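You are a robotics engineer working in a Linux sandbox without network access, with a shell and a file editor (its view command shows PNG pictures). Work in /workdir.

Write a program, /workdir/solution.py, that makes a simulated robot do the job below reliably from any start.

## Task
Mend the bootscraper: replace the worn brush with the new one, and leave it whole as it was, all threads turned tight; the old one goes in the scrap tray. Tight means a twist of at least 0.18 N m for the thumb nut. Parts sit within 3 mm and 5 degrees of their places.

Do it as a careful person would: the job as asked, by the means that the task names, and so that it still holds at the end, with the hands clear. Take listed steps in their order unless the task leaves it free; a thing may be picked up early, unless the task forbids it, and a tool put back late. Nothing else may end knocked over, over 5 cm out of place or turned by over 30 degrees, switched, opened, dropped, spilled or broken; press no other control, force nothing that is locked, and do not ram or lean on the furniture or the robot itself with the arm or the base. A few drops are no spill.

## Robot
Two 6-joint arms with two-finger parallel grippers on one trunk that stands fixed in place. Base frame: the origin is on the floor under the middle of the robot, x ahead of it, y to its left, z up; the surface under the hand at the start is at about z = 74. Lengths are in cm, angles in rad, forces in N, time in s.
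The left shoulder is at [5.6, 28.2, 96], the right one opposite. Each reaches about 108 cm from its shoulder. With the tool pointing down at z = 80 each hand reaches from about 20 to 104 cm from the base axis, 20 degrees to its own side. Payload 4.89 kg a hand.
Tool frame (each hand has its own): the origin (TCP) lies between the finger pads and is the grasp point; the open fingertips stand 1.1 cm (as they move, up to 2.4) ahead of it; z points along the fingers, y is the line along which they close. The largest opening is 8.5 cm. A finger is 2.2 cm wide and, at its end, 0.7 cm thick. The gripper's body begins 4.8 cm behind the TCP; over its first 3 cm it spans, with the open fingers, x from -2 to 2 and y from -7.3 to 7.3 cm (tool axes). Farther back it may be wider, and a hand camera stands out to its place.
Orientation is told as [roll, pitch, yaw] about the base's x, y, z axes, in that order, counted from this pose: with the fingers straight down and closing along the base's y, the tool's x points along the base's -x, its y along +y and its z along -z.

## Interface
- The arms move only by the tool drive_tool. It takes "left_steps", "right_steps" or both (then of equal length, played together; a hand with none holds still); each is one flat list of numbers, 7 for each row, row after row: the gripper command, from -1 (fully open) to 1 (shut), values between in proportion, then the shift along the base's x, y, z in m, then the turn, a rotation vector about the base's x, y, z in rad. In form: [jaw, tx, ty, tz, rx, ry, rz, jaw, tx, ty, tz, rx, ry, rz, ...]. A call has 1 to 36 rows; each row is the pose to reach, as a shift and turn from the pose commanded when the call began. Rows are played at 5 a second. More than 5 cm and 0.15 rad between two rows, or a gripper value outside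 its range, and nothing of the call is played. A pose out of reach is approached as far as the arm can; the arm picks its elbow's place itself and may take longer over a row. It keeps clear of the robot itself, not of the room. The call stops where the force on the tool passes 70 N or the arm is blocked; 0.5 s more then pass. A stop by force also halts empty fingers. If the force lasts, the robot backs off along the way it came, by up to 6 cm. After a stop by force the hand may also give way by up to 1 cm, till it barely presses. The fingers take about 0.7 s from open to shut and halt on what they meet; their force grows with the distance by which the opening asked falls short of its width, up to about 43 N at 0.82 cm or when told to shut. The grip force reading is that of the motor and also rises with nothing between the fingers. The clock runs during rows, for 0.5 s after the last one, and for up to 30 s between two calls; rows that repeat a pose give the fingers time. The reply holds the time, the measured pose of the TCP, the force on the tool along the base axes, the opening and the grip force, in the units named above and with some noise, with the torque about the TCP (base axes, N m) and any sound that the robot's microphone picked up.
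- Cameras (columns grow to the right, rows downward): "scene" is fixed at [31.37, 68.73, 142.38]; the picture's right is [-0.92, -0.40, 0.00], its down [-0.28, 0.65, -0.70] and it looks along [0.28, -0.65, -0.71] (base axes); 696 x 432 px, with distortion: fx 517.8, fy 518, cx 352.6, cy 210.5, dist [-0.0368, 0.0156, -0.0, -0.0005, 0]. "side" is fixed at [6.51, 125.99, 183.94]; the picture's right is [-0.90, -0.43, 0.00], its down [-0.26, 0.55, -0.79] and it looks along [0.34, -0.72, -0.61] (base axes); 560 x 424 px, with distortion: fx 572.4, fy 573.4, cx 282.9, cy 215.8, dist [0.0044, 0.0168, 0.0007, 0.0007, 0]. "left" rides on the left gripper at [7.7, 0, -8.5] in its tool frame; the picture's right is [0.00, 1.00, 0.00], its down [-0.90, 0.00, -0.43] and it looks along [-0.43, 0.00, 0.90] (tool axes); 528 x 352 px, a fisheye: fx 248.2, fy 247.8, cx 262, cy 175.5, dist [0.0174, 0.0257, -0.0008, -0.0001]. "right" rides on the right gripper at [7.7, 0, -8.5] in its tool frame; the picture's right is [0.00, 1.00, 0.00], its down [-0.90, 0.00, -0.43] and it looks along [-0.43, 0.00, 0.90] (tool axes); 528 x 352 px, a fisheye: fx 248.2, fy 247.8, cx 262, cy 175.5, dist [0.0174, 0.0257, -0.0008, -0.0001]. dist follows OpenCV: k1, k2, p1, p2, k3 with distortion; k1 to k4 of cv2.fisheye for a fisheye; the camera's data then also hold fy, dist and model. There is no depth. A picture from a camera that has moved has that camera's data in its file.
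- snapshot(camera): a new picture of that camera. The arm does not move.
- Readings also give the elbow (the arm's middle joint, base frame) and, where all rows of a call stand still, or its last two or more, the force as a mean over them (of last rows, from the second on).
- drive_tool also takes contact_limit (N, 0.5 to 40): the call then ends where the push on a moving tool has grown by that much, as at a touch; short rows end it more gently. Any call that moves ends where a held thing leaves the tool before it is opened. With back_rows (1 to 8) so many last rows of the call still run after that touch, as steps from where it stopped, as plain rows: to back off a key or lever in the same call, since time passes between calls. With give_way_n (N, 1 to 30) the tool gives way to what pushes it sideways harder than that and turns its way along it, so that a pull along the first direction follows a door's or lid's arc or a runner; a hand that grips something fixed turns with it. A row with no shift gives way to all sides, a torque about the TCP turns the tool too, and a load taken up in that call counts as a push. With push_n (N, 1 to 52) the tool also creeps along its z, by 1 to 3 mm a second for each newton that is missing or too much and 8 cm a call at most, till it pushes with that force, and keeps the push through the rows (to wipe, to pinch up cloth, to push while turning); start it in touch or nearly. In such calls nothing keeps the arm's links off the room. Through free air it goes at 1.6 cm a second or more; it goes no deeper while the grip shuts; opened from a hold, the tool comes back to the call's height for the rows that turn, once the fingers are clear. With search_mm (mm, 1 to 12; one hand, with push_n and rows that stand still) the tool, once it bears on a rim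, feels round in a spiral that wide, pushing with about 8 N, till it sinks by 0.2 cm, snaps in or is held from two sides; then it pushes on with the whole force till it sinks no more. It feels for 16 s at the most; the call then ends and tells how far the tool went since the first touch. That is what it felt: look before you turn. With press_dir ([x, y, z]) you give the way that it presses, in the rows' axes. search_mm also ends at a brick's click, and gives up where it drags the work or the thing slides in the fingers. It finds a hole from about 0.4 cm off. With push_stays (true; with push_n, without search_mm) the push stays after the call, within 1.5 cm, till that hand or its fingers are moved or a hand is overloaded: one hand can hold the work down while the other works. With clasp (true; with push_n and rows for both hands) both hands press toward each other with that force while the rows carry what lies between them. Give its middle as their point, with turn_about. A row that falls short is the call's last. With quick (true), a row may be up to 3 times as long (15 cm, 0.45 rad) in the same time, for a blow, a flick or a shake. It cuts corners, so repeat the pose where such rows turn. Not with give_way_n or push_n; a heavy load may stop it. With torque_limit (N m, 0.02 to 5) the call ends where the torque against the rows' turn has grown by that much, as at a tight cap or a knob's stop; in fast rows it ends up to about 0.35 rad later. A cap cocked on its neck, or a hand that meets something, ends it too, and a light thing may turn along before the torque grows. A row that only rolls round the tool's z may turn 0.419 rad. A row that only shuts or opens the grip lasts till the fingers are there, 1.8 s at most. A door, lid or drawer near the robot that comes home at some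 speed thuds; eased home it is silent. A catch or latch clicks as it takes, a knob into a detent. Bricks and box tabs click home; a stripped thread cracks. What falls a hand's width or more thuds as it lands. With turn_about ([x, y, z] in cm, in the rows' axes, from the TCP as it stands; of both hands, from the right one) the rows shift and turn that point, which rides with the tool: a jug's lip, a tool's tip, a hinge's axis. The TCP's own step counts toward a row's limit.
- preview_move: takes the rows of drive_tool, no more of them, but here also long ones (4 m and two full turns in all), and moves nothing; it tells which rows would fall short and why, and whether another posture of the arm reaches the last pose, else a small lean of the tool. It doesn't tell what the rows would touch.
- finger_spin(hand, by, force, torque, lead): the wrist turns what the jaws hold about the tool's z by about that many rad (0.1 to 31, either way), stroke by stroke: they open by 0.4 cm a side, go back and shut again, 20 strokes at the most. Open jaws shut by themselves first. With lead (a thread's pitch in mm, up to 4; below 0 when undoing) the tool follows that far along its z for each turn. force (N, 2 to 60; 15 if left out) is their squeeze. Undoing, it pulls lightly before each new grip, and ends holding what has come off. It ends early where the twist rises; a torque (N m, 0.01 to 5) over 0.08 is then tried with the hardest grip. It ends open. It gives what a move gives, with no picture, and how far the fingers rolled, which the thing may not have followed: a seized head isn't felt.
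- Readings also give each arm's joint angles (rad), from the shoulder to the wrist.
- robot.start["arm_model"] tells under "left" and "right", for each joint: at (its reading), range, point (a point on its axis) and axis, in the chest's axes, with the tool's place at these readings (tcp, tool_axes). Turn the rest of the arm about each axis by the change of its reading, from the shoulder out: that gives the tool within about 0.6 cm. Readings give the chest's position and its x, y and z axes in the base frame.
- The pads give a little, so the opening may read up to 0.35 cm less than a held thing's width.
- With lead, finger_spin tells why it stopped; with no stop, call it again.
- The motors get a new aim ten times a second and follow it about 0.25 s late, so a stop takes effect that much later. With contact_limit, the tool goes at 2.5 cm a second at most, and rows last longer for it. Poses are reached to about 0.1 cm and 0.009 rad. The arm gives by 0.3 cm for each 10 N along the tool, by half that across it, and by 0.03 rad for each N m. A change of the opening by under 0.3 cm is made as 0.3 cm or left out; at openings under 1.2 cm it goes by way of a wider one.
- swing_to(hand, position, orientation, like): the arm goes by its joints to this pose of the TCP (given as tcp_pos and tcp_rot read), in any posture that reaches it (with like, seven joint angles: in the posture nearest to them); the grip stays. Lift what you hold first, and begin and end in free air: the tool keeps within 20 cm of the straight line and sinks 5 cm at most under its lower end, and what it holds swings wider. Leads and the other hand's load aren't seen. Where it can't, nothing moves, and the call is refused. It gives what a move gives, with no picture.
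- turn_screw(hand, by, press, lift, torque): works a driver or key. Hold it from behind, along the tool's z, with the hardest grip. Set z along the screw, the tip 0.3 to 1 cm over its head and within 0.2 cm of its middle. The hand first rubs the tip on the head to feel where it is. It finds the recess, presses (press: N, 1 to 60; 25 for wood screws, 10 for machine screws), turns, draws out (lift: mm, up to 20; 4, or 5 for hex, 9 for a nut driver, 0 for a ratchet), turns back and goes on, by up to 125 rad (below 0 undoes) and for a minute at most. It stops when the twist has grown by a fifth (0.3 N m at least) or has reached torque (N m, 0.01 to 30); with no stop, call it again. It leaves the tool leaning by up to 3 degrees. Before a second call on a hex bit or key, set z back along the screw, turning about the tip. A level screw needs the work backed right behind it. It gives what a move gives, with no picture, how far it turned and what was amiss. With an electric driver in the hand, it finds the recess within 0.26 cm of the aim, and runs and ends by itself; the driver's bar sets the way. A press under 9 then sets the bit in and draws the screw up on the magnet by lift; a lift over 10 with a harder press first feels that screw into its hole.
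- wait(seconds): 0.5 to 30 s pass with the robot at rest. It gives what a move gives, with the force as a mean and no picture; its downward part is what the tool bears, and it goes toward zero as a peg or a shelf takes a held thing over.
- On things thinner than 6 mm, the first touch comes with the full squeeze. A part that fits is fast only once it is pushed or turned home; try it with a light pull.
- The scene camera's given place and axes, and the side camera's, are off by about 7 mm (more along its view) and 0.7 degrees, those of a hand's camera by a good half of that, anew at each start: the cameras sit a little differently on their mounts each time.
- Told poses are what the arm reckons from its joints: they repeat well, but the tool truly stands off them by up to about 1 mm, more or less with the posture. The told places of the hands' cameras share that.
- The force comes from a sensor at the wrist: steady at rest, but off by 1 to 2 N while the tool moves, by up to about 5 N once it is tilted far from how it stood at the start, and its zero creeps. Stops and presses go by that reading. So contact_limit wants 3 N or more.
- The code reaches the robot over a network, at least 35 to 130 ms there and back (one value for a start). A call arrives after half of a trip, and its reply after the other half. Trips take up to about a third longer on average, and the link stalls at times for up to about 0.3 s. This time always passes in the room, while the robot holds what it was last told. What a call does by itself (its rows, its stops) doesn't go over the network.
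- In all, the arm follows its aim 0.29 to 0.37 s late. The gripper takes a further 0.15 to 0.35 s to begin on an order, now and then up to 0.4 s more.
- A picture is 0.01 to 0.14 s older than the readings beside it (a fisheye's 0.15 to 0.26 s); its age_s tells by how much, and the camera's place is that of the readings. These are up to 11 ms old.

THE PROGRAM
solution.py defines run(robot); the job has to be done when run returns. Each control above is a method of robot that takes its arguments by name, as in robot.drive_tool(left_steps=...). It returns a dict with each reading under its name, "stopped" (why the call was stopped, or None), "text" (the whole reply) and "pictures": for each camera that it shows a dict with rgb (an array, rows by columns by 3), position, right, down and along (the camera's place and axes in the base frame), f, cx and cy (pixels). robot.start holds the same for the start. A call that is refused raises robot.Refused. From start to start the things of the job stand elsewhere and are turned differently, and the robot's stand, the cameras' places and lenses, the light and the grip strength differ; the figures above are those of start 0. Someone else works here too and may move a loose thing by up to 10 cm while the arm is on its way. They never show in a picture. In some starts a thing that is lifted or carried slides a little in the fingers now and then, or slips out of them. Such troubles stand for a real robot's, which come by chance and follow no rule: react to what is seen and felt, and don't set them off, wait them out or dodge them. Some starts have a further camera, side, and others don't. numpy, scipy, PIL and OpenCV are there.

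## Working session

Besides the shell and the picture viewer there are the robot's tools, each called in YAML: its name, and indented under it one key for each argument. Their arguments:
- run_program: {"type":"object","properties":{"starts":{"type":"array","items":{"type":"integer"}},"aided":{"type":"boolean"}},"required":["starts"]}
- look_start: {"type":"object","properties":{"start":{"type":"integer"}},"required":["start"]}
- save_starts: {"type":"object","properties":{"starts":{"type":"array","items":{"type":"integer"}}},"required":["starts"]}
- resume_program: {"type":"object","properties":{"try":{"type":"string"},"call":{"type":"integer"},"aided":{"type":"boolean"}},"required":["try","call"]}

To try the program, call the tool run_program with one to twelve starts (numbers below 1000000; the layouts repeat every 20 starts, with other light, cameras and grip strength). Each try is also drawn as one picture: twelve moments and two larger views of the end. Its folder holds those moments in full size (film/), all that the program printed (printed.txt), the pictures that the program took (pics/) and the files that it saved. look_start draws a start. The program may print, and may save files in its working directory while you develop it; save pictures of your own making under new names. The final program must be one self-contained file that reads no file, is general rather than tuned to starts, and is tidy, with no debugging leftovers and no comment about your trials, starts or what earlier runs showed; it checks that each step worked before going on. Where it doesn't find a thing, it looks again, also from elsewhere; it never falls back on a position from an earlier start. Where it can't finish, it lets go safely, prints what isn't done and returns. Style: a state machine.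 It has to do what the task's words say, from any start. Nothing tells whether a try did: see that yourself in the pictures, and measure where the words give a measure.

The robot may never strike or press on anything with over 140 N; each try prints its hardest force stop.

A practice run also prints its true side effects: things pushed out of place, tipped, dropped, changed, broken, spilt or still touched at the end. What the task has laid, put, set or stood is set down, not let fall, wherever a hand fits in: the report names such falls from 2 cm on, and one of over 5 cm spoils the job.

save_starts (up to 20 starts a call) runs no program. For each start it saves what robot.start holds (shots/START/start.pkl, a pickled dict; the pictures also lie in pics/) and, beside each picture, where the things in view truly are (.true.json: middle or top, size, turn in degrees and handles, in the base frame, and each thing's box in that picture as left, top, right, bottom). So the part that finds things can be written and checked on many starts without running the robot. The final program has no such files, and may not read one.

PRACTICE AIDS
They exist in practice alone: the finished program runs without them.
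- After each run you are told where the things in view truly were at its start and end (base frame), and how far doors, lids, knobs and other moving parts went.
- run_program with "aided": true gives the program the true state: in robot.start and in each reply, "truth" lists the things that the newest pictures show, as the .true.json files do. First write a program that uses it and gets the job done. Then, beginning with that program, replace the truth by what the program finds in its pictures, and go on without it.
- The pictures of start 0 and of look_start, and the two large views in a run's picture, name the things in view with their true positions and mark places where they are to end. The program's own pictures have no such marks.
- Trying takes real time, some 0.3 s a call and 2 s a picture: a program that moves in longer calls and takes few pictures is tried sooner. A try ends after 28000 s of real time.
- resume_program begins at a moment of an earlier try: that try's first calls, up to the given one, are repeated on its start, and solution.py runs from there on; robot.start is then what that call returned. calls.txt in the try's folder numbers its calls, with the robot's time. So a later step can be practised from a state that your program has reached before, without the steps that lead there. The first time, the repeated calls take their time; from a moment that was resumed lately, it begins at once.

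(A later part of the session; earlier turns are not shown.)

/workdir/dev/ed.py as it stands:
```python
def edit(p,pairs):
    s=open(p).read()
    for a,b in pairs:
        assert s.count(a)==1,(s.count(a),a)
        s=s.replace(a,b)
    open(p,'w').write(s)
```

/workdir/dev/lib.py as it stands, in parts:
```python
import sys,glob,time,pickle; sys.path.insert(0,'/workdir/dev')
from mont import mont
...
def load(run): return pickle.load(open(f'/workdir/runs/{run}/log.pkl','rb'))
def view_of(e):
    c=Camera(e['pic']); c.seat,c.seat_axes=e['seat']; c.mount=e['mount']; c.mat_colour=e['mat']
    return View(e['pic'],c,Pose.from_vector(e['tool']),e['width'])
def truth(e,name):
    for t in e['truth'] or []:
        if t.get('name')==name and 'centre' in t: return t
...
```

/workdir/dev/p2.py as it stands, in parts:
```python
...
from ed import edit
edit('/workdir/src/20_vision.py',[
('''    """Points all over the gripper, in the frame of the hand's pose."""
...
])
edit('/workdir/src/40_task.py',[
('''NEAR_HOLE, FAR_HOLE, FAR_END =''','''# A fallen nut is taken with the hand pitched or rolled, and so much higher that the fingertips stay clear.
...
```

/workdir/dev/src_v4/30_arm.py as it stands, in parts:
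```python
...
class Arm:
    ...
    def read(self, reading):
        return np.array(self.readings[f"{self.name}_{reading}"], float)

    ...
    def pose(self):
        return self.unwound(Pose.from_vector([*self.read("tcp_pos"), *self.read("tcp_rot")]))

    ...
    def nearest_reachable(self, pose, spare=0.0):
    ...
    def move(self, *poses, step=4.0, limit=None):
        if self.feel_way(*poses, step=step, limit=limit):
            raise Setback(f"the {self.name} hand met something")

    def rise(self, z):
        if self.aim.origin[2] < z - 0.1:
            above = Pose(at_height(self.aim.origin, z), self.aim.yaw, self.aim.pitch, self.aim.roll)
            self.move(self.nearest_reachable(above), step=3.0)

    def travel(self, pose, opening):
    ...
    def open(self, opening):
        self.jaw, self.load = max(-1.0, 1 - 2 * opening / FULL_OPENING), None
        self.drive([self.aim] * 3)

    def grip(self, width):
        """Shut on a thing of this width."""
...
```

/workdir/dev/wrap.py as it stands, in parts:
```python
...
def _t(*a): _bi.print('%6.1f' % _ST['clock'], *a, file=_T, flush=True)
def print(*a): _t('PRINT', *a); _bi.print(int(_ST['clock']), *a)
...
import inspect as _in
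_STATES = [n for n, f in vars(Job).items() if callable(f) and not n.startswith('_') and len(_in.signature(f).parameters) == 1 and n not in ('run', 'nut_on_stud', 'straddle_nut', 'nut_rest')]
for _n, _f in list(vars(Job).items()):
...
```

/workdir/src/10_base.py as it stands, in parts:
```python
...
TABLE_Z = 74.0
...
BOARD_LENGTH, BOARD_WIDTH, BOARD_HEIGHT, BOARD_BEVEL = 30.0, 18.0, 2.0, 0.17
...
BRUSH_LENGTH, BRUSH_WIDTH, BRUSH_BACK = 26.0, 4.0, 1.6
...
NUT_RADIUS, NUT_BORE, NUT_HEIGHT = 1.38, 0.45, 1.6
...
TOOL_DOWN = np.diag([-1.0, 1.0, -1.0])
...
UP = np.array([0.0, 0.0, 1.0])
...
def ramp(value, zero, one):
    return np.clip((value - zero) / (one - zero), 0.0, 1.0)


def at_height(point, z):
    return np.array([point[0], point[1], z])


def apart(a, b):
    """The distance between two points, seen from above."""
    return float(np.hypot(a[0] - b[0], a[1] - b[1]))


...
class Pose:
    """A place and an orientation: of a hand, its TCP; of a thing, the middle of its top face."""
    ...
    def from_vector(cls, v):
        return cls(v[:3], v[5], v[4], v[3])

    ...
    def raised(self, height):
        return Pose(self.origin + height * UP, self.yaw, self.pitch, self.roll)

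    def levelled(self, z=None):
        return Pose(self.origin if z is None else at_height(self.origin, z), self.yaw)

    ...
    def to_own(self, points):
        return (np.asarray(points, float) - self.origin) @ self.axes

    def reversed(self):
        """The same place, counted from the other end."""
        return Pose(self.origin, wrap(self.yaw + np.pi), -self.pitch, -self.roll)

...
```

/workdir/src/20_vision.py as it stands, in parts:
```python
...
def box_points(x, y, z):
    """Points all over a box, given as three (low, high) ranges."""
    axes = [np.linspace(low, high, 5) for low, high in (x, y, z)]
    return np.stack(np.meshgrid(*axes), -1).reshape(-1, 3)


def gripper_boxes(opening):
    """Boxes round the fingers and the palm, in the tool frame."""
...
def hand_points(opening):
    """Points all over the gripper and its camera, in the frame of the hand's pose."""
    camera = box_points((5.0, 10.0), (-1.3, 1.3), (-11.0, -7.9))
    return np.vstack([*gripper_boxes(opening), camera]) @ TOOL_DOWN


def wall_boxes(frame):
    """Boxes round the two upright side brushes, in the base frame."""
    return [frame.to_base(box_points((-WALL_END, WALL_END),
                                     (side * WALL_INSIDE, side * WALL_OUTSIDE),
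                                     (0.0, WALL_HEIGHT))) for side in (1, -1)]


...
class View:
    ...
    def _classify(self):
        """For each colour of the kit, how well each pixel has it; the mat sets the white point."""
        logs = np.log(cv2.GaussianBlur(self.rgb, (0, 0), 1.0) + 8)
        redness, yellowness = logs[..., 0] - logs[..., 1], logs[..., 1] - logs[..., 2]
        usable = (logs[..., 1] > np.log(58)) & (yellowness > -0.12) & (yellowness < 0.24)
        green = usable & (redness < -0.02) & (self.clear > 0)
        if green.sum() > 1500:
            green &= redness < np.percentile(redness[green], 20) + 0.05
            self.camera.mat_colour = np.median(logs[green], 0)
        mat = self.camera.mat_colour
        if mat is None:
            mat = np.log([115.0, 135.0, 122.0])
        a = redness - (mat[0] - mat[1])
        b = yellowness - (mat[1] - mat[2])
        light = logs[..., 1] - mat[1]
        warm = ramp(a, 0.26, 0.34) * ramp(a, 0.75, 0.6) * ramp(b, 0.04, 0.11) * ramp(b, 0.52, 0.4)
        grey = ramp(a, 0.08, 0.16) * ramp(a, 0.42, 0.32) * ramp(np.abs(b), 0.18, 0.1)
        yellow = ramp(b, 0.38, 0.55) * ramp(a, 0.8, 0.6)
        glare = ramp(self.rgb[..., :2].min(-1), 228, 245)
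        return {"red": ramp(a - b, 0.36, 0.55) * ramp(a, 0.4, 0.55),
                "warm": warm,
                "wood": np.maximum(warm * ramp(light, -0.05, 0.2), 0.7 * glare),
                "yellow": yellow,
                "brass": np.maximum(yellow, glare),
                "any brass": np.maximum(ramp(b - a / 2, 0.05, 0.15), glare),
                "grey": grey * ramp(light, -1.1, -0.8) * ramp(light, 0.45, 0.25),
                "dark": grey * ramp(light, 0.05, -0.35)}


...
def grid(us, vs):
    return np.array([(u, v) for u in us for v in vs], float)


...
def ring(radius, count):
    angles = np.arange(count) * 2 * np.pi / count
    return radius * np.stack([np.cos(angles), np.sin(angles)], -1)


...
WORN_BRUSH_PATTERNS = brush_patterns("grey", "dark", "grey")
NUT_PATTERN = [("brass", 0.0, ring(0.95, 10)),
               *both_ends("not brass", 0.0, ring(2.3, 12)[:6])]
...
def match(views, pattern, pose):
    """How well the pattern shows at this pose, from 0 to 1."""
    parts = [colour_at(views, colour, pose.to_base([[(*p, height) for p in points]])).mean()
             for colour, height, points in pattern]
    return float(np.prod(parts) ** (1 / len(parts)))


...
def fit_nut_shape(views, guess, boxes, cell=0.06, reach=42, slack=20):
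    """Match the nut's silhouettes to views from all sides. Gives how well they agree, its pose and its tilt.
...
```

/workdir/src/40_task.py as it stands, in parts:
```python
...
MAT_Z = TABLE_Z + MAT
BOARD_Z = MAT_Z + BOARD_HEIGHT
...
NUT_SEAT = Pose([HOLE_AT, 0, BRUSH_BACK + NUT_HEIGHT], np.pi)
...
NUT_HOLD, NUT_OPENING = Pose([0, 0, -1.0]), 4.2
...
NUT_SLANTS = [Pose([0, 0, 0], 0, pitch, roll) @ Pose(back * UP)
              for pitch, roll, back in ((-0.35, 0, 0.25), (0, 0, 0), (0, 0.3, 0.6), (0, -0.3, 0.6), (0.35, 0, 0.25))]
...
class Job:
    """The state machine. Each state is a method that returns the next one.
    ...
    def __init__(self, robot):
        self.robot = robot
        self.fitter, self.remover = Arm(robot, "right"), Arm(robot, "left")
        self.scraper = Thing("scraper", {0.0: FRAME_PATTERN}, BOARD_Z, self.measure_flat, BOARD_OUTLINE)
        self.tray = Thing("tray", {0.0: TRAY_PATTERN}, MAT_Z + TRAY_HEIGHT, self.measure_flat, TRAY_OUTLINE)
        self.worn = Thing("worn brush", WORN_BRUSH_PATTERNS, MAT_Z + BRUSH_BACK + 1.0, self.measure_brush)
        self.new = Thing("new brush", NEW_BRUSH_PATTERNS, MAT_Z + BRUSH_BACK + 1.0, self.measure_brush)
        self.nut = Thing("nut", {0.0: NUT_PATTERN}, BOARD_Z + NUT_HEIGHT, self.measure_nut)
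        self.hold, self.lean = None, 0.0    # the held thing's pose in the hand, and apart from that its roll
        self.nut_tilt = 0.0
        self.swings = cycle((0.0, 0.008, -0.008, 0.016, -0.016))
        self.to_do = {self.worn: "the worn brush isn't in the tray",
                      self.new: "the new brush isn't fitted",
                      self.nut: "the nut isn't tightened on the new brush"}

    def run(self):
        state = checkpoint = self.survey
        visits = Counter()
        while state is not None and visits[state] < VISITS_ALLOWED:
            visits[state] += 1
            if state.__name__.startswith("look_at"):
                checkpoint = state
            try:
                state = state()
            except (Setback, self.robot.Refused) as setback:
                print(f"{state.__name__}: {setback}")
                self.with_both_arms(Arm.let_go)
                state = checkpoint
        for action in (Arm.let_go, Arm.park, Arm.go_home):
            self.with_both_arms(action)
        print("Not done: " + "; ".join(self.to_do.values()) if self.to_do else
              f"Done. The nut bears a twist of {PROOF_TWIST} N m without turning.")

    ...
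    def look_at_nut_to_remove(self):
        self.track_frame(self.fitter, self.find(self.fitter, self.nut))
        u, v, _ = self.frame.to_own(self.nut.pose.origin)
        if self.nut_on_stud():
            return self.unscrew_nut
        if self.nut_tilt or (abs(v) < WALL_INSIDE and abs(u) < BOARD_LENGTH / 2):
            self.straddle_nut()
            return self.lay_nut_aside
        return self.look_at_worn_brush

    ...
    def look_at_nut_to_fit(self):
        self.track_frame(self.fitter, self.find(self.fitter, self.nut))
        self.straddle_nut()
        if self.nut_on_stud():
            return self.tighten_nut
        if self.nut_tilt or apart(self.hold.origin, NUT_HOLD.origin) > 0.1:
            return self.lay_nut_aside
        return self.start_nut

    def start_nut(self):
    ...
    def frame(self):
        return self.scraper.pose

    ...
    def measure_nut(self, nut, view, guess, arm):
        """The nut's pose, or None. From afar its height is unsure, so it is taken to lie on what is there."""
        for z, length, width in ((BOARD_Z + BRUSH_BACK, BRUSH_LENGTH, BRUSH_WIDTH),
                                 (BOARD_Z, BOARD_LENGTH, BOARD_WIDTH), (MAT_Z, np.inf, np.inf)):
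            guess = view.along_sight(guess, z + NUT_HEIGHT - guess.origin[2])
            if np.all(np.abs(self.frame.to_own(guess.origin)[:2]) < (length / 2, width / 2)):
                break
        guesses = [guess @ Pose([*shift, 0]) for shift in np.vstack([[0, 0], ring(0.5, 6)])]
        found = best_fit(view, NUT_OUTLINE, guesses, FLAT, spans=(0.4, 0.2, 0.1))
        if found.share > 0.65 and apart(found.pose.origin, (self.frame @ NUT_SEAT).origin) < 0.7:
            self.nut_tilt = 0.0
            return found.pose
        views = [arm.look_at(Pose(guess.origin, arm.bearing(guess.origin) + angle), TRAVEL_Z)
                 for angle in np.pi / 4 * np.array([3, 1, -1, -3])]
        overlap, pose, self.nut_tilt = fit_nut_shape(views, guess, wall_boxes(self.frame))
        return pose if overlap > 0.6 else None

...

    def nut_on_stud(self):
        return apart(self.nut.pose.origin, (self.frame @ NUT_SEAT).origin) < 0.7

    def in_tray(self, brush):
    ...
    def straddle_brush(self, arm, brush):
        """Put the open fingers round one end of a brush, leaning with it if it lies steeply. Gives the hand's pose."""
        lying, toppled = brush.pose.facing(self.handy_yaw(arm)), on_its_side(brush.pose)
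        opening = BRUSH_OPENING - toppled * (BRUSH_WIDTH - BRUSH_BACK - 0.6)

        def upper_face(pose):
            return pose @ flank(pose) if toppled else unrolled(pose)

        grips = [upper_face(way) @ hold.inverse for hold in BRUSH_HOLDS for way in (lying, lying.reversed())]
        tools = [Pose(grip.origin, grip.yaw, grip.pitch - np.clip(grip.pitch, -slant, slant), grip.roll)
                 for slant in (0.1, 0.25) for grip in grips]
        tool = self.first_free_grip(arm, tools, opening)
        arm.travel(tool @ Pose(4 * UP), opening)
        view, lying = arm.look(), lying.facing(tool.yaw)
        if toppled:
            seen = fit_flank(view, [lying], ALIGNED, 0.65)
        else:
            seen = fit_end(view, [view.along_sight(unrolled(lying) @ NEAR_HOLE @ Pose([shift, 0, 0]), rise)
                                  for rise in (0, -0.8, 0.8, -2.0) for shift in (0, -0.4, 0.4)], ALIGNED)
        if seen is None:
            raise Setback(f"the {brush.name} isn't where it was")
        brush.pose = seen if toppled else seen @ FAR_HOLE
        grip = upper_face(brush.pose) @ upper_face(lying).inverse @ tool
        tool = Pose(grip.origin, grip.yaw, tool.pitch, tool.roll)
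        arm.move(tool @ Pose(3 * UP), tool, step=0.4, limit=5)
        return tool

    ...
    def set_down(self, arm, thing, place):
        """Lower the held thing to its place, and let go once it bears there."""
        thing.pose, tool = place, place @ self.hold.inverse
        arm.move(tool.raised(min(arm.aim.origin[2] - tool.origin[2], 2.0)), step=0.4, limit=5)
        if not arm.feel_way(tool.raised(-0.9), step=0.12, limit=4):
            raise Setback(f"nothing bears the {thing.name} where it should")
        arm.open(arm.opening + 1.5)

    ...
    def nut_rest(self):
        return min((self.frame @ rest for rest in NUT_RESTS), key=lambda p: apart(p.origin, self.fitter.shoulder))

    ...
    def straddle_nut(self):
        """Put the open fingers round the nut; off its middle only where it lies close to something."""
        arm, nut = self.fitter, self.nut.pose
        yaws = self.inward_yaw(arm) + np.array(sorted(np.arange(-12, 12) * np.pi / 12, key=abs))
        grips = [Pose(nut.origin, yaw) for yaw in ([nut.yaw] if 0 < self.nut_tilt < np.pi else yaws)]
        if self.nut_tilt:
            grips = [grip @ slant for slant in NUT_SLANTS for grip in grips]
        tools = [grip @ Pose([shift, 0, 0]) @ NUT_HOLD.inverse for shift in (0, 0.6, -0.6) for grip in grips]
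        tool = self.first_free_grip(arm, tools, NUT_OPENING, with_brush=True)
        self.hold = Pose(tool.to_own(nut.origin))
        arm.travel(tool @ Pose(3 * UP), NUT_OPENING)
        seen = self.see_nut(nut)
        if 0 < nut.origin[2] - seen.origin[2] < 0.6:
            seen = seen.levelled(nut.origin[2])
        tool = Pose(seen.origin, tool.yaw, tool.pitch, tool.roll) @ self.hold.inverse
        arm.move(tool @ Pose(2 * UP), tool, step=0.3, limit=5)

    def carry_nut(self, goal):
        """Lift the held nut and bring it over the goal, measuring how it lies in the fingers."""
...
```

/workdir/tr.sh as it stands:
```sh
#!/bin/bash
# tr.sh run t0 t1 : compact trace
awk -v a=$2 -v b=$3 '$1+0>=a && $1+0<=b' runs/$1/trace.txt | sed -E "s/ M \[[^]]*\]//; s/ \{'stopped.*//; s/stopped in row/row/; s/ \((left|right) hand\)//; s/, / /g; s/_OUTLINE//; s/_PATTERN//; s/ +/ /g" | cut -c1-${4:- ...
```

View /workdir/v/a.png

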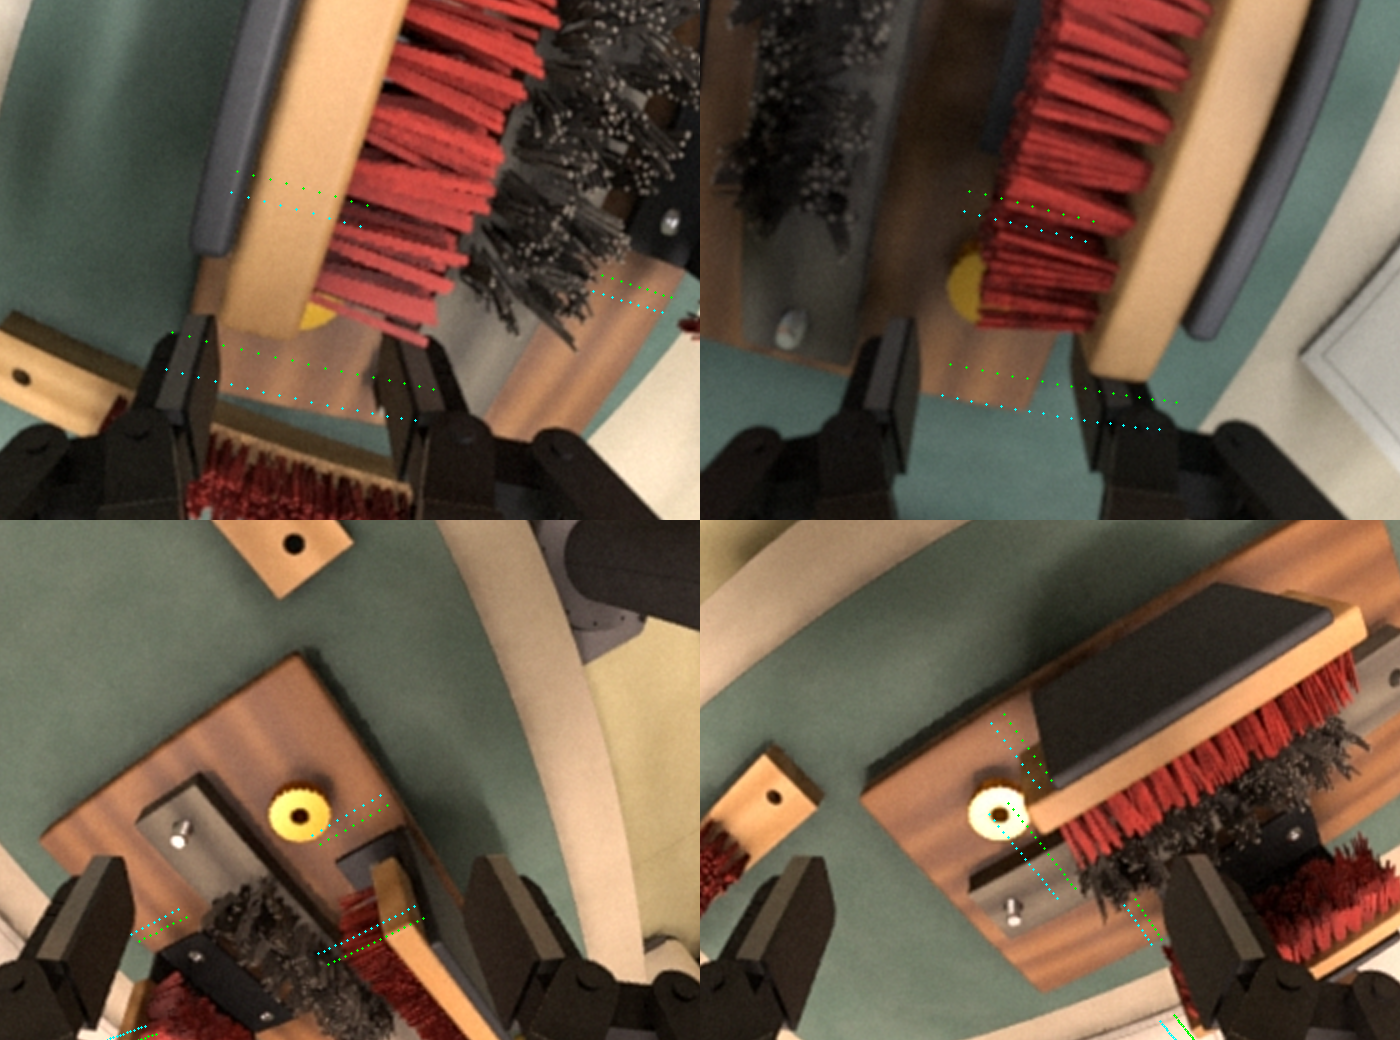

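```bash
cd /workdir && cat > dev/p3.py <<'E'
import sys; sys.path.insert(0,'/workdir/dev')
from ed import edit
edit('/workdir/src/20_vision.py',[
('''    """Points all over the gripper and its camera, in the frame of the hand's pose."""
    camera = box_points((5.0, 10.0), (-1.3, 1.3), (-11.0, -7.9))
    return np.vstack([*gripper_boxes(opening), camera]) @ TOOL_DOWN
''','''    """Points all over the gripper, its camera and the line of sight between them, in the frame of the hand's pose."""
    camera = box_points((5.0, 10.0), (-1.3, 1.3), (-11.0, -7.9))
    return np.vstack([*gripper_boxes(opening), camera, np.linspace((0, 0, -1.0), (7.7, 0, -8.5), 12)]) @ TOOL_DOWN
'''),
('''        return {"red": ''','''        return {"mat": ramp(np.hypot(a, b), 0.16, 0.1),
                "red": '''),
('''NUT_PATTERN = [''','''ON_MAT_PATTERN = [("mat", -NUT_HEIGHT, ring(2.5, 12))]
NUT_PATTERN = ['''),
])
edit('/workdir/src/30_arm.py',[
('''        if self.aim.origin[2] < z - 0.1:
            above = Pose(at_height(self.aim.origin, z), self.aim.yaw, self.aim.pitch, self.aim.roll)
            self.move(self.nearest_reachable(above), step=3.0)
''','''        """Go straight up to at least this height; a tilted hand levels out on the upper half of the way."""
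        height = max(z - self.aim.origin[2], 0.0)
        halfway = [self.aim.raised(height / 2)] if self.aim.tilt > 0.05 else []
        if height > 0.1 or halfway:
            self.move(*halfway, self.nearest_reachable(self.aim.raised(height).levelled()), step=3.0)
'''),
])
edit('/workdir/src/40_task.py',[
('''        self.nut_tilt = 0.0
        self.swings''','''        self.nut_tilt, self.wary = 0.0, False   # after a setback, the nut may have fallen over
        self.swings'''),
('''                state = checkpoint
''','''                state, self.wary = checkpoint, True
'''),
('''        """The nut's pose, or None. From afar its height is unsure, so it is taken to lie on what is there."""
        for z, length, width in ((BOARD_Z + BRUSH_BACK, BRUSH_LENGTH, BRUSH_WIDTH),
                                 (BOARD_Z, BOARD_LENGTH, BOARD_WIDTH), (MAT_Z, np.inf, np.inf)):
''','''        """The nut's pose, or None. From afar its height is unsure, so it is taken to lie on what is there."""
        ground = MAT_Z if match([view], ON_MAT_PATTERN, guess.raised(NUT_HEIGHT)) > 0.4 else TABLE_Z
        for z, length, width in ((BOARD_Z + BRUSH_BACK, BRUSH_LENGTH, BRUSH_WIDTH),
                                 (BOARD_Z, BOARD_LENGTH, BOARD_WIDTH), (ground, np.inf, np.inf)):
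'''),
('''        if found.share > 0.65 and apart(found.pose.origin, (self.frame @ NUT_SEAT).origin) < 0.7:
''','''        if found.share > 0.65 and (self.on_stud(found.pose) or not self.wary):
'''),
('''    def nut_on_stud(self):
        return apart(self.nut.pose.origin, (self.frame @ NUT_SEAT).origin) < 0.7
''','''    def on_stud(self, nut):
        return apart(nut.origin, (self.frame @ NUT_SEAT).origin) < 0.7
'''),
('''        if self.nut_on_stud():
            return self.unscrew_nut''','''        if self.on_stud(self.nut.pose) and not self.nut_tilt:
            return self.unscrew_nut'''),
('''        if self.nut_on_stud():
            return self.tighten_nut
        if self.nut_tilt or apart(self.hold.origin, NUT_HOLD.origin) > 0.1:
            return self.lay_nut_aside
        return self.start_nut
''','''        if self.nut_tilt or apart(self.hold.origin, NUT_HOLD.origin) > 0.1:
            return self.lay_nut_aside
        return self.tighten_nut if self.on_stud(self.nut.pose) else self.start_nut
'''),
('''        tools = [grip @ Pose([shift, 0, 0]) @ NUT_HOLD.inverse for shift in (0, 0.6, -0.6) for grip in grips]
''','''        tools = (grip @ Pose([x, y, 0]) @ NUT_HOLD.inverse
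                 for x, y in grid((0, 0.6, -0.6), (0, 0.35, -0.35)) for grip in grips)
'''.replace('(grip @','[grip @').replace('in grips)','in grips]')),
])
E
python3 dev/p3.py; sed -i "s/'nut_on_stud', //" dev/wrap.py; python3 - <<'E'
import re
s=open('/workdir/src/40_task.py').read()
s=s.replace("match([view], ON_MAT_PATTERN, guess.raised(NUT_HEIGHT))","match([view], ON_MAT_PATTERN, guess)")
open('/workdir/src/40_task.py','w').write(s)
s=open('/workdir/src/20_vision.py').read()
s=s.replace('[("mat", -NUT_HEIGHT, ring(2.5, 12))]','[("mat", 0.0, ring(2.5, 12))]')
open('/workdir/src/20_vision.py','w').write(s)
E
cd dev; cat > n5.py <<'E'
from lib import *
import collections
# margins of the shape fit for several brass masks
cases=[]
for d in sorted(glob.glob('/workdir/runs/0[23][0-9]_*')):
    run=d.split('/')[-1]
    if int(run[:3])<28: continue
    try: L=load(run)
    except Exception: continue
    last=None
    for i,e in enumerate(L):
        t=truth(e,'thumb nut')
        if 'shape' in e and t and t['centre']!=last:
            last=t['centre']; cases.append((run,i,[view_of(x) for x in L[i-3:i+1]],Pose.from_vector(e['shape'][0]),Pose.from_vector(e['frame']),t))
def mask(v,kind):
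    logs=np.log(cv2.GaussianBlur(v.rgb,(0,0),1.0)+8); mat=v.camera.mat_colour
    a=logs[...,0]-logs[...,1]-(mat[0]-mat[1]); b=logs[...,1]-logs[...,2]-(mat[1]-mat[2]); light=logs[...,1]-mat[1]
    glare=ramp(v.rgb[...,:2].min(-1),228,245)
    return eval(kind)
KINDS=['np.maximum(ramp(b-a/2,.05,.15),glare)','np.maximum(ramp(b-a/2,.1,.3),glare)','np.maximum(ramp(b+np.maximum(light,0)/2,.38,.55),glare)','v.colours["brass"]','np.maximum(ramp(b+np.maximum(light,0)*.7,.45,.65),glare)']
G=globals()
for run,i,views,g,fr,t in cases:
    z=t['foot_top_z'][0] if t.get('tilt',0)<5 else g.origin[2]-1.6
    if abs(z+1.6-g.origin[2])>0.3: g=g.levelled(z+1.6)
    out=[]
    for kind in KINDS:
        for v in views: v.colours['any brass']=mask(v,kind)
        sc=[]
        for tl in (0.0,0.9,np.pi/2,np.pi):
            G['NUT_TILTS']=(tl,); import lib; lib.NUT_TILTS=(tl,)
            sc.append(fit_nut_shape(views,g,wall_boxes(fr))[0])
        k=int(np.argmin([abs(t.get('tilt',0)-x) for x in (0,52,90,180)]))
        out.append('%.2f %+.2f'%(sc[k],sc[k]-max(sc[:k]+sc[k+1:])))
    print(run,i,t.get('tilt'),' | '.join(out))
E
time python3 n5.py
```

```text
028_start132 5 90 0.68 +0.05 | 0.74 +0.06 | 0.77 +0.08 | 0.63 +0.04 | 0.79 +0.09
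029_start132 5 90 0.69 +0.06 | 0.74 +0.07 | 0.78 +0.09 | 0.62 +0.04 | 0.79 +0.09
029_start132 10 0 0.79 +0.07 | 0.83 +0.06 | 0.85 +0.08 | 0.76 +0.05 | 0.85 +0.07
030_start100 21 0 0.86 +0.08 | 0.88 +0.07 | 0.91 +0.08 | 0.85 +0.06 | 0.90 +0.07
030_start100 29 90 0.85 +0.10 | 0.88 +0.14 | 0.88 +0.14 | 0.80 +0.14 | 0.87 +0.15
030_start100 36 0 0.53 +0.04 | 0.66 +0.03 | 0.86 +0.03 | 0.80 +0.01 | 0.81 +0.01
030_start102 22 0 0.86 +0.08 | 0.86 +0.07 | 0.86 +0.08 | 0.82 +0.06 | 0.85 +0.07
030_start102 30 0 0.88 +0.08 | 0.87 +0.07 | 0.87 +0.08 | 0.82 +0.06 | 0.86 +0.07
030_start102 38 0 0.86 +0.06 | 0.85 +0.06 | 0.85 +0.06 | 0.79 +0.05 | 0.83 +0.05
030_start102 46 0 0.86 +0.08 | 0.85 +0.08 | 0.85 +0.08 | 0.79 +0.05 | 0.83 +0.07
030_start106 23 0 0.76 +0.06 | 0.83 +0.06 | 0.87 +0.08 | 0.79 +0.05 | 0.85 +0.06
030_start106 31 0 0.87 +0.05 | 0.86 +0.04 | 0.89 +0.06 | 0.77 +0.03 | 0.88 +0.06
030_start108 21 0 0.85 +0.08 | 0.85 +0.07 | 0.88 +0.08 | 0.79 +0.05 | 0.87 +0.06
030_start108 30 0 0.86 +0.06 | 0.89 +0.06 | 0.90 +0.07 | 0.83 +0.05 | 0.89 +0.06
030_start108 38 0 0.83 +0.07 | 0.82 +0.06 | 0.87 +0.07 | 0.75 +0.05 | 0.86 +0.05
030_start108 48 0 0.86 +0.07 | 0.87 +0.07 | 0.90 +0.07 | 0.80 +0.05 | 0.88 +0.05
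030_start112 21 0 0.87 +0.08 | 0.88 +0.07 | 0.88 +0.07 | 0.85 +0.07 | 0.86 +0.06
030_start112 30 0 0.84 +0.04 | 0.83 +0.04 | 0.83 +0.04 | 0.80 +0.03 | 0.81 +0.03
030_start112 38 0 0.85 +0.04 | 0.84 +0.03 | 0.84 +0.03 | 0.81 +0.03 | 0.82 +0.02
030_start112 47 0 0.84 +0.06 | 0.83 +0.06 | 0.83 +0.06 | 0.81 +0.05 | 0.81 +0.04
030_start116 21 0 0.82 +0.07 | 0.87 +0.06 | 0.88 +0.07 | 0.83 +0.06 | 0.86 +0.06
030_start116 29 0 0.84 +0.05 | 0.88 +0.06 | 0.89 +0.07 | 0.84 +0.05 | 0.89 +0.06
030_start125 21 0 0.82 +0.06 | 0.77 +0.05 | 0.84 +0.07 | 0.66 +0.02 | 0.83 +0.05
030_start130 21 0 0.87 +0.08 | 0.89 +0.07 | 0.91 +0.08 | 0.84 +0.06 | 0.89 +0.06
030_start130 29 0 0.86 +0.04 | 0.87 +0.04 | 0.90 +0.04 | 0.82 +0.04 | 0.89 +0.03
real	1m16.579s
user	1m14.584s
sys	0m1.180s
```

```bash
cd /workdir && python3 - <<'E'
import sys; sys.path.insert(0,'/workdir/dev')
from ed import edit
edit('/workdir/src/20_vision.py',[('np.maximum(ramp(b - a / 2, 0.05, 0.15), glare)','np.maximum(ramp(b + np.maximum(light, 0) / 2, 0.38, 0.55), glare)')])
E
cat > dev/nutlab.py <<'E'


# ---- dev: tip the nut over on purpose, then let the program right it; ends before the brushes
_LAB = {'n': 0, 'flip': False}
_shape0 = fit_nut_shape
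def fit_nut_shape(views, guess, boxes):
    r = _shape0(views, guess, boxes); _LOG[-1]['shape'] = (guess.vector, r[0], r[1].vector, r[2]); _t('    shape', '%.2f' % r[0], r[1], 'tilt %.0f' % np.degrees(r[2]))
    t = [x for x in _ST['last_truth'] or [] if x['name'] == 'thumb nut']
    print('shape %.2f tilt %.0f' % (r[0], np.degrees(r[2])), 'true', *([t[0].get('tilt', 0), np.round(_ST['job'].frame.to_own(t[0]['centre']), 1)] if t else []))
    _LAB['k'] = _LAB.get('k', 0) + 1
    if _LAB['k'] > 14: raise SystemExit
    if _LAB['flip'] and 0 < r[2] < 3:
        _LAB['flip'] = False; print('FLIP'); return r[0], r[1].reversed(), r[2]
    return r
def _topple(s):
    if 'rng' not in _LAB: _LAB['rng'] = np.random.default_rng(int(np.asarray(s.robot.start['pictures']['right']['rgb']).sum()))
    _LAB['n'] += 1; rng = _LAB['rng']; s.wary = True
    if _LAB['n'] > _CYCLES: return None
    arm = s.fitter; s.nut_tilt = np.pi; keep = NUT_SLANTS[0]
    NUT_SLANTS[0] = Pose([0, 0, 0], 0, -0.6) @ Pose(0.45 * UP)
    try: s.straddle_nut()
    finally: NUT_SLANTS[0] = keep
    arm.grip(2 * NUT_RADIUS)
    place = s.nut_rest().reversed() @ Pose([rng.uniform(-0.5, 0.8), rng.uniform(-0.8, 0.8), 0], -rng.uniform(-0.2, 1.0))
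    s.carry_nut(place)
    tipped = Pose(place.origin, place.yaw, rng.uniform(0.7, 0.96))
    arm.move(tipped.raised(2.5) @ s.hold.inverse, step=1.0)
    s.set_down(arm, s.nut, tipped); arm.move(arm.aim @ Pose(4 * UP), step=0.5)
    print('TOPPLED'); _LAB['flip'] = _LAB['n'] == 2
    return s.look_at_nut_to_remove
_topple.__name__ = 'topple'; Job.look_at_worn_brush = _topple
VISITS_ALLOWED = 14
_CYCLES = 2
E
./build.sh dev/wrap.py dev/nutlab.py
```

```text
1533 solution.py
```

run_program:
  starts: [101,106,108,116,125,130]
  aided: true

```text
start 101: the program ran to its end; ended at 687 s after 239 calls; force stops 0; side effects: none; picture: runs/031_start101/film.png
truly, at the start (base frame, cm): scraper frame middle [59.5, -12.2, 79.8], turned -105.0 degrees; new brush middle [60.3, -45.3, 76.6], turned 69.0 degrees; thumb nut middle [56.5, -23.3, 79.0], turned -105.0 degrees; worn brush middle [59.5, -12.2, 78.6], turned -105.0 degrees; scrap tray top [61.0, 13.5, 75.0], turned 0.0 degrees; scrap tray middle [61.0, 13.5, 75.9], turned 0.0 degrees; scraper kit board middle [61.1, -12.5, 74.3], turned -90.0 degrees; scraper leaflet middle [89.0, -5.1, 87.3], turned -93.0 degrees
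truly, at the end (base frame, cm): scraper frame middle [59.5, -12.2, 79.8], turned -105.0 degrees; new brush middle [60.3, -45.3, 76.6], turned 69.0 degrees; thumb nut middle [50.0, -24.5, 77.4], turned 166.0 degrees; worn brush middle [59.5, -12.2, 78.6], turned -105.0 degrees; scrap tray top [61.0, 13.5, 75.0], turned 0.0 degrees; scrap tray middle [61.0, 13.5, 75.9], turned 0.0 degrees; scraper kit board middle [61.1, -12.5, 74.3], turned -90.0 degrees; scraper leaflet middle [89.0, -5.1, 87.3], turned -93.0 degrees
367 TOPPLED
400 shape 0.87 tilt 90 true 90 [12.  -5.4  1.4]
469 shape 0.78 tilt 0 true 0 [12.5 -6.2  0.8]
511 TOPPLED
544 shape 0.83 tilt 90 true 90 [11.9 -4.8  1.4]
544 FLIP
604 shape 0.72 tilt 180 true 180 [12.6 -6.1  0.8]
675 shape 0.83 tilt 0 true 0 [14.3 -6.   0.8]
686 Not done: the worn brush isn't in the tray; the new brush isn't fitted; the nut isn't tightened on the new brush

start 106: the program ran to its end; ended at 651 s after 235 calls; force stops 0; side effects: none; picture: runs/031_start106/film.png
truly, at the start (base frame, cm): scraper frame middle [58.4, -6.8, 79.8], turned -81.0 degrees; new brush middle [57.1, -26.9, 76.6], turned -2.0 degrees; thumb nut middle [60.3, -18.2, 79.0], turned -81.0 degrees; worn brush middle [58.4, -6.8, 78.6], turned -81.0 degrees; scrap tray top [58.6, 24.1, 75.0], turned -2.0 degrees; scrap tray middle [58.6, 24.1, 75.9], turned -2.0 degrees; scraper kit board middle [57.8, -1.9, 74.3], turned -92.0 degrees; scraper leaflet middle [89.2, 7.0, 87.3], turned -100.0 degrees
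truly, at the end (base frame, cm): scraper frame middle [58.4, -6.8, 79.8], turned -81.0 degrees; new brush middle [57.1, -26.9, 76.6], turned -2.0 degrees; thumb nut middle [54.0, -21.7, 77.4], turned -139.0 degrees; worn brush middle [58.4, -6.8, 78.6], turned -81.0 degrees; scrap tray top [58.6, 24.1, 75.0], turned -2.0 degrees; scrap tray middle [58.6, 24.1, 75.9], turned -2.0 degrees; scraper kit board middle [57.8, -1.9, 74.3], turned -92.0 degrees; scraper leaflet middle [89.2, 7.0, 87.3], turned -100.0 degrees
329 TOPPLED
359 shape 0.89 tilt 90 true 90 [11.6 -6.3  1.4]
431 shape 0.86 tilt 0 true 0 [12.5 -6.2  0.8]
474 TOPPLED
507 shape 0.88 tilt 90 true 90 [12.1 -5.4  1.3]
507 FLIP
567 shape 0.86 tilt 180 true 180 [12.6 -6.1  0.8]
640 shape 0.85 tilt 0 true 0 [14.  -6.7  0.8]
651 Not done: the worn brush isn't in the tray; the new brush isn't fitted; the nut isn't tightened on the new brush

start 108: the program ran to its end; ended at 439 s after 131 calls; force stops 0; side effects: none; picture: runs/031_start108/film.png
truly, at the start (base frame, cm): scraper frame middle [50.8, -14.9, 79.8], turned -90.0 degrees; new brush middle [48.9, -39.7, 76.6], turned 29.0 degrees; thumb nut middle [50.8, -26.4, 79.0], turned -90.0 degrees; worn brush middle [50.8, -14.9, 78.6], turned -90.0 degrees; scrap tray top [53.5, 13.1, 75.0], turned 2.0 degrees; scrap tray middle [53.5, 13.1, 75.9], turned 2.0 degrees; scraper kit board middle [54.6, -12.9, 74.3], turned -88.0 degrees; scraper leaflet middle [85.9, -10.1, 87.3], turned -88.0 degrees
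truly, at the end (base frame, cm): scraper frame middle [50.8, -14.9, 79.8], turned -90.0 degrees; new brush middle [48.9, -39.6, 76.6], turned 29.0 degrees; thumb nut middle [45.7, -26.1, 77.4], turned 84.0 degrees; worn brush middle [50.8, -14.9, 78.6], turned -90.0 degrees; scrap tray top [53.5, 13.1, 75.0], turned 2.0 degrees; scrap tray middle [53.5, 13.1, 75.9], turned 2.0 degrees; scraper kit board middle [54.6, -12.9, 74.3], turned -88.0 degrees; scraper leaflet middle [85.9, -10.1, 87.3], turned -88.0 degrees
323 topple: the right hand lost what it held
349 shape 0.83 tilt 0 true 0 [14.7 -5.9  0.8]
386 topple: the right hand fell short
387 let_go: the right hand fell short
421 shape 0.88 tilt 0 true 0 [11.2 -5.2  0.8]
439 Not done: the worn brush isn't in the tray; the new brush isn't fitted; the nut isn't tightened on the new brush

start 116: the program ran to its end; ended at 700 s after 268 calls; force stops 0; side effects: none; picture: runs/031_start116/film.png
truly, at the start (base frame, cm): scraper frame middle [59.6, -6.3, 79.8], turned -86.0 degrees; new brush middle [50.9, -37.4, 76.6], turned 98.0 degrees; thumb nut middle [60.4, -17.8, 79.0], turned -86.0 degrees; worn brush middle [59.6, -6.3, 78.6], turned -86.0 degrees; scrap tray top [59.3, 20.0, 75.0], turned -1.0 degrees; scrap tray middle [59.3, 20.0, 75.9], turned -1.0 degrees; scraper leaflet middle [89.3, -12.2, 87.3], turned -93.0 degrees; scraper kit board middle [58.9, -6.0, 74.3], turned -91.0 degrees
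truly, at the end (base frame, cm): scraper frame middle [59.6, -6.3, 79.8], turned -86.0 degrees; new brush middle [50.9, -37.4, 76.6], turned 98.0 degrees; thumb nut middle [54.7, -19.8, 77.4], turned -103.0 degrees; worn brush middle [59.6, -6.3, 78.6], turned -86.0 degrees; scrap tray top [59.3, 20.0, 75.0], turned -1.0 degrees; scrap tray middle [59.3, 20.0, 75.9], turned -1.0 degrees; scraper leaflet middle [89.3, -12.2, 87.3], turned -93.0 degrees; scraper kit board middle [58.9, -6.0, 74.3], turned -91.0 degrees
323 TOPPLED
355 shape 0.88 tilt 90 true 90 [11.6 -6.5  1.4]
424 shape 0.86 tilt 0 true 0 [12.6 -6.1  0.8]
466 TOPPLED
499 shape 0.87 tilt 90 true 90 [11.4 -6.2  1.4]
499 FLIP
559 shape 0.83 tilt 180 true 180 [12.6 -6.2  0.8]
630 shape 0.87 tilt 90 true 90 [11.9 -6.2  1.4]
689 shape 0.87 tilt 0 true 0 [13.1 -5.8  0.8]
700 Not done: the worn brush isn't in the tray; the new brush isn't fitted; the nut isn't tightened on the new brush

start 125: the program ran to its end; ended at 788 s after 266 calls; force stops 0; side effects: none; picture: runs/031_start125/film.png
truly, at the start (base frame, cm): scraper frame middle [82.6, -6.3, 79.8], turned -85.0 degrees; new brush middle [74.5, -31.1, 76.6], turned -6.0 degrees; thumb nut middle [83.6, -17.8, 79.0], turned -85.0 degrees; worn brush middle [82.6, -6.3, 78.6], turned -85.0 degrees; scrap tray top [79.6, 17.4, 75.0], turned 0.0 degrees; scrap tray middle [79.6, 17.4, 75.9], turned 0.0 degrees
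truly, at the end (base frame, cm): scraper frame middle [82.6, -6.3, 79.8], turned -85.0 degrees; new brush middle [74.5, -31.1, 76.6], turned -6.0 degrees; thumb nut middle [77.8, -19.8, 77.4], turned -92.0 degrees; worn brush middle [82.6, -6.3, 78.6], turned -85.0 degrees; scrap tray top [79.6, 17.4, 75.0], turned 0.0 degrees; scrap tray middle [79.6, 17.4, 75.9], turned 0.0 degrees
387 TOPPLED
419 shape 0.89 tilt 90 true 90 [12.1 -6.   1.4]
493 shape 0.85 tilt 0 true 0 [12.3 -6.1  0.8]
539 TOPPLED
573 shape 0.89 tilt 90 true 90 [11.8 -6.5  1.4]
573 FLIP
637 shape 0.74 tilt 180 true 180 [12.7 -6.1  0.8]
713 shape 0.90 tilt 90 true 90 [11.9 -5.8  1.4]
776 shape 0.73 tilt 0 true 0 [13.  -6.   0.8]
788 Not done: the worn brush isn't in the tray; the new brush isn't fitted; the nut isn't tightened on the new brush

start 130: the program ran to its end; ended at 1095 s after 271 calls; force stops 0; side effects: none; picture: runs/031_start130/film.png
truly, at the start (base frame, cm): scraper frame middle [63.8, -7.0, 79.8], turned -85.0 degrees; new brush middle [65.4, -36.4, 76.6], turned -174.0 degrees; thumb nut middle [64.9, -18.5, 79.0], turned -85.0 degrees; worn brush middle [63.8, -7.0, 78.6], turned -85.0 degrees; scrap tray top [66.6, 23.9, 75.0], turned 2.0 degrees; scrap tray middle [66.6, 23.9, 75.9], turned 2.0 degrees; scraper kit board middle [67.7, -2.1, 74.3], turned -88.0 degrees
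truly, at the end (base frame, cm): scraper frame middle [63.8, -7.1, 79.8], turned -85.0 degrees; new brush middle [65.4, -36.4, 76.6], turned -174.0 degrees; thumb nut middle [58.6, -22.1, 77.4], turned 140.0 degrees; worn brush middle [63.8, -7.1, 78.6], turned -85.0 degrees; scrap tray top [66.6, 23.9, 75.0], turned 2.0 degrees; scrap tray middle [66.6, 23.9, 75.9], turned 2.0 degrees; scraper kit board middle [67.7, -2.1, 74.3], turned -88.0 degrees
760 TOPPLED
793 shape 0.87 tilt 90 true 90 [12.2 -6.4  1.4]
861 shape 0.91 tilt 0 true 0 [12.5 -6.3  0.8]
903 TOPPLED
935 shape 0.87 tilt 90 true 90 [12.1 -6.5  1.3]
935 FLIP
1012 shape 0.87 tilt 180 true 180 [12.7 -5.9  0.8]
1083 shape 0.87 tilt 0 true 0 [14.5 -6.5  0.8]
1094 Not done: the worn brush isn't in the tray; the new brush isn't fitted; the nut isn't tightened on the new brush
```

```bash
cd /workdir
./tr.sh 031_start108 315 325 170 | grep '#\|PRINT'; ./tr.sh 031_start108 378 392 170 | grep '#\|PRINT'; echo; ./tr.sh 031_start130 0 730 260 | grep "finge\|>>\|PRINT\|TRUTH thumb" | head -50
```

```text
 315.6 #73 drive r 9 co6 [44.86 -29.91 81.86] [0.0 -0.597 1.567] F [1.4 -0.5 -0.4] w 4.2 0.1 
 318.8 #74 drive r 12 co5 [44.86 -28.23 79.36] [0.0 -0.597 1.567] F [0.9 0.1 -0.8] w 4.2 0.1 
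 320.9 #75 drive r 3 [44.86 -28.25 79.37] [0.0 -0.597 1.567] F [1.0 0.0 -0.5] w 2.69 39.0 
 323.3 #76 drive r 9 co12 [44.9 -28.23 83.36] [0.002 0.0 1.566] F [0.2 0.3 0.2] w 0.0 31.5 row 9: the held thing left the tool
 323.3 PRINT topple: the right hand lost what it held
 379.9 #101 drive r 17 co6 [45.09 -26.95 83.35] [0.0 -0.002 -2.374] F [0.2 0.0 -0.5] w 2.62 38.7 
 381.1 #102 drive r 2 [45.1 -26.95 83.31] [0.0 -0.002 -2.372] F [0.5 -0.1 -0.5] w 2.62 39.0 
 383.3 #103 drive r 7 [44.47 -27.57 81.87] [-0.005 0.672 -2.374] F [0.9 -0.3 0.2] w 2.62 39.4 
 384.5 #104 drive r 3 co5 [44.47 -27.56 81.87] [-0.005 0.67 -2.374] F [0.9 -0.1 0.3] w 2.62 38.8 
 386.0 #105 drive r 13 co4 [44.47 -27.56 81.87] [-0.005 0.67 -2.374] F [0.5 -0.3 0.5] w 2.62 38.9 
 386.0 PRINT topple: the right hand fell short
 387.2 #106 drive r 16 co4 [44.47 -27.56 81.87] [-0.005 0.67 -2.374] F [0.9 -0.2 0.3] w 2.62 39.2 
 387.2 PRINT let_go: the right hand fell short
 389.8 #107 drive r 9 [44.43 -27.52 89.5] [0.003 -0.007 -2.373] F [0.2 0.6 -0.6] w 2.62 38.8 

 0.0 >> survey
 0.0 >> look_at_scraper
 6.7 TRUTH thumb nut [64.9 -18.5 79.0] -85.0 0
 67.0 >> look_at_nut_to_remove
 69.2 >> unscrew_nut
 144.0 #53 finge r 0 by-25.0 le-1.25 fo25 to1.0 [64.88 -18.48 81.23] [-0.007 -0.007 2.881] F [-0.4 0.0 0.0] w 4.0 0.1 {'fingers rolled': -13.788 'strokes': 5}
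 208.3 #54 finge r 0 by-25.0 le-1.25 fo25 to1.0 [64.95 -18.45 81.48] [0.012 -0.009 2.885] F [-0.2 0.1 -0.1] w 4.08 0.1 {'fingers rolled': -12.566 'strokes': 5}
 273.0 #55 finge r 0 by-25.0 le-1.25 fo25 to1.0 [64.9 -18.49 81.69] [0.004 -0.003 2.889] F [-0.2 -0.2 -0.3] w 4.08 0.2 {'fingers rolled': -12.566 'strokes': 5}
 348.0 #56 finge r 0 by-25.0 le-1.25 fo25 to1.0 [64.92 -18.52 81.81] [0.0 0.011 2.077] F [-0.1 -0.5 -0.2] w 4.04 0.1 {'fingers rolled': -8.639 'strokes': 7}
 349.2 >> look_at_nut_to_remove
 353.6 TRUTH thumb nut [64.9 -18.5 79.7] -16.0 0
 353.6 >> unscrew_nut
 433.6 #67 finge r 0 by-25.0 le-1.25 fo25 to1.0 [64.89 -18.49 81.46] [-0.003 0.005 2.845] F [0.0 -0.2 -0.3] w 3.96 0.0 {'fingers rolled': -13.788 'strokes': 5}
 508.4 #68 finge r 0 by-25.0 le-1.25 fo25 to1.0 [64.8 -18.53 81.54] [0.007 -0.009 0.824] F [0.1 0.3 0.0] w 4.04 0.1 {'fingers rolled': -7.4 'strokes': 7}
 578.9 #69 finge r 0 by-25.0 le-1.25 fo25 to1.0 [64.75 -18.52 81.72] [-0.009 -0.009 2.752] F [0.2 -0.2 -0.2] w 3.93 0.0 {'fingers rolled': -11.345 'strokes': 7}
 648.5 #70 finge r 0 by-25.0 le-1.25 fo25 to1.0 [64.85 -18.51 81.91] [0.007 -0.01 2.757] F [0.2 0.3 0.1] w 3.96 0.0 {'fingers rolled': -12.566 'strokes': 5}
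 649.8 >> look_at_nut_to_remove
 655.2 TRUTH thumb nut [64.8 -18.5 79.7] -33.0 0
 655.2 >> unscrew_nut
 700.1 #81 finge r 0 by-25.0 le-1.25 fo25 to1.0 [64.8 -18.54 81.87] [0.003 -0.006 2.878] F [-0.1 0.1 -1.1] w 2.6 38.6 it has come off its thread and is still held {'fingers rolled': -7.505 'strokes': 3}
 700.1 >> lay_nut_aside
 703.9 TRUTH thumb nut [64.8 -18.6 81.3] 147.0 0
 709.1 TRUTH thumb nut [58.9 -20.2 81.5] 78.0 0
 719.9 >> look_at_nut_to_remove
 724.1 TRUTH thumb nut [59.0 -20.3 77.4] 78.0 0
```

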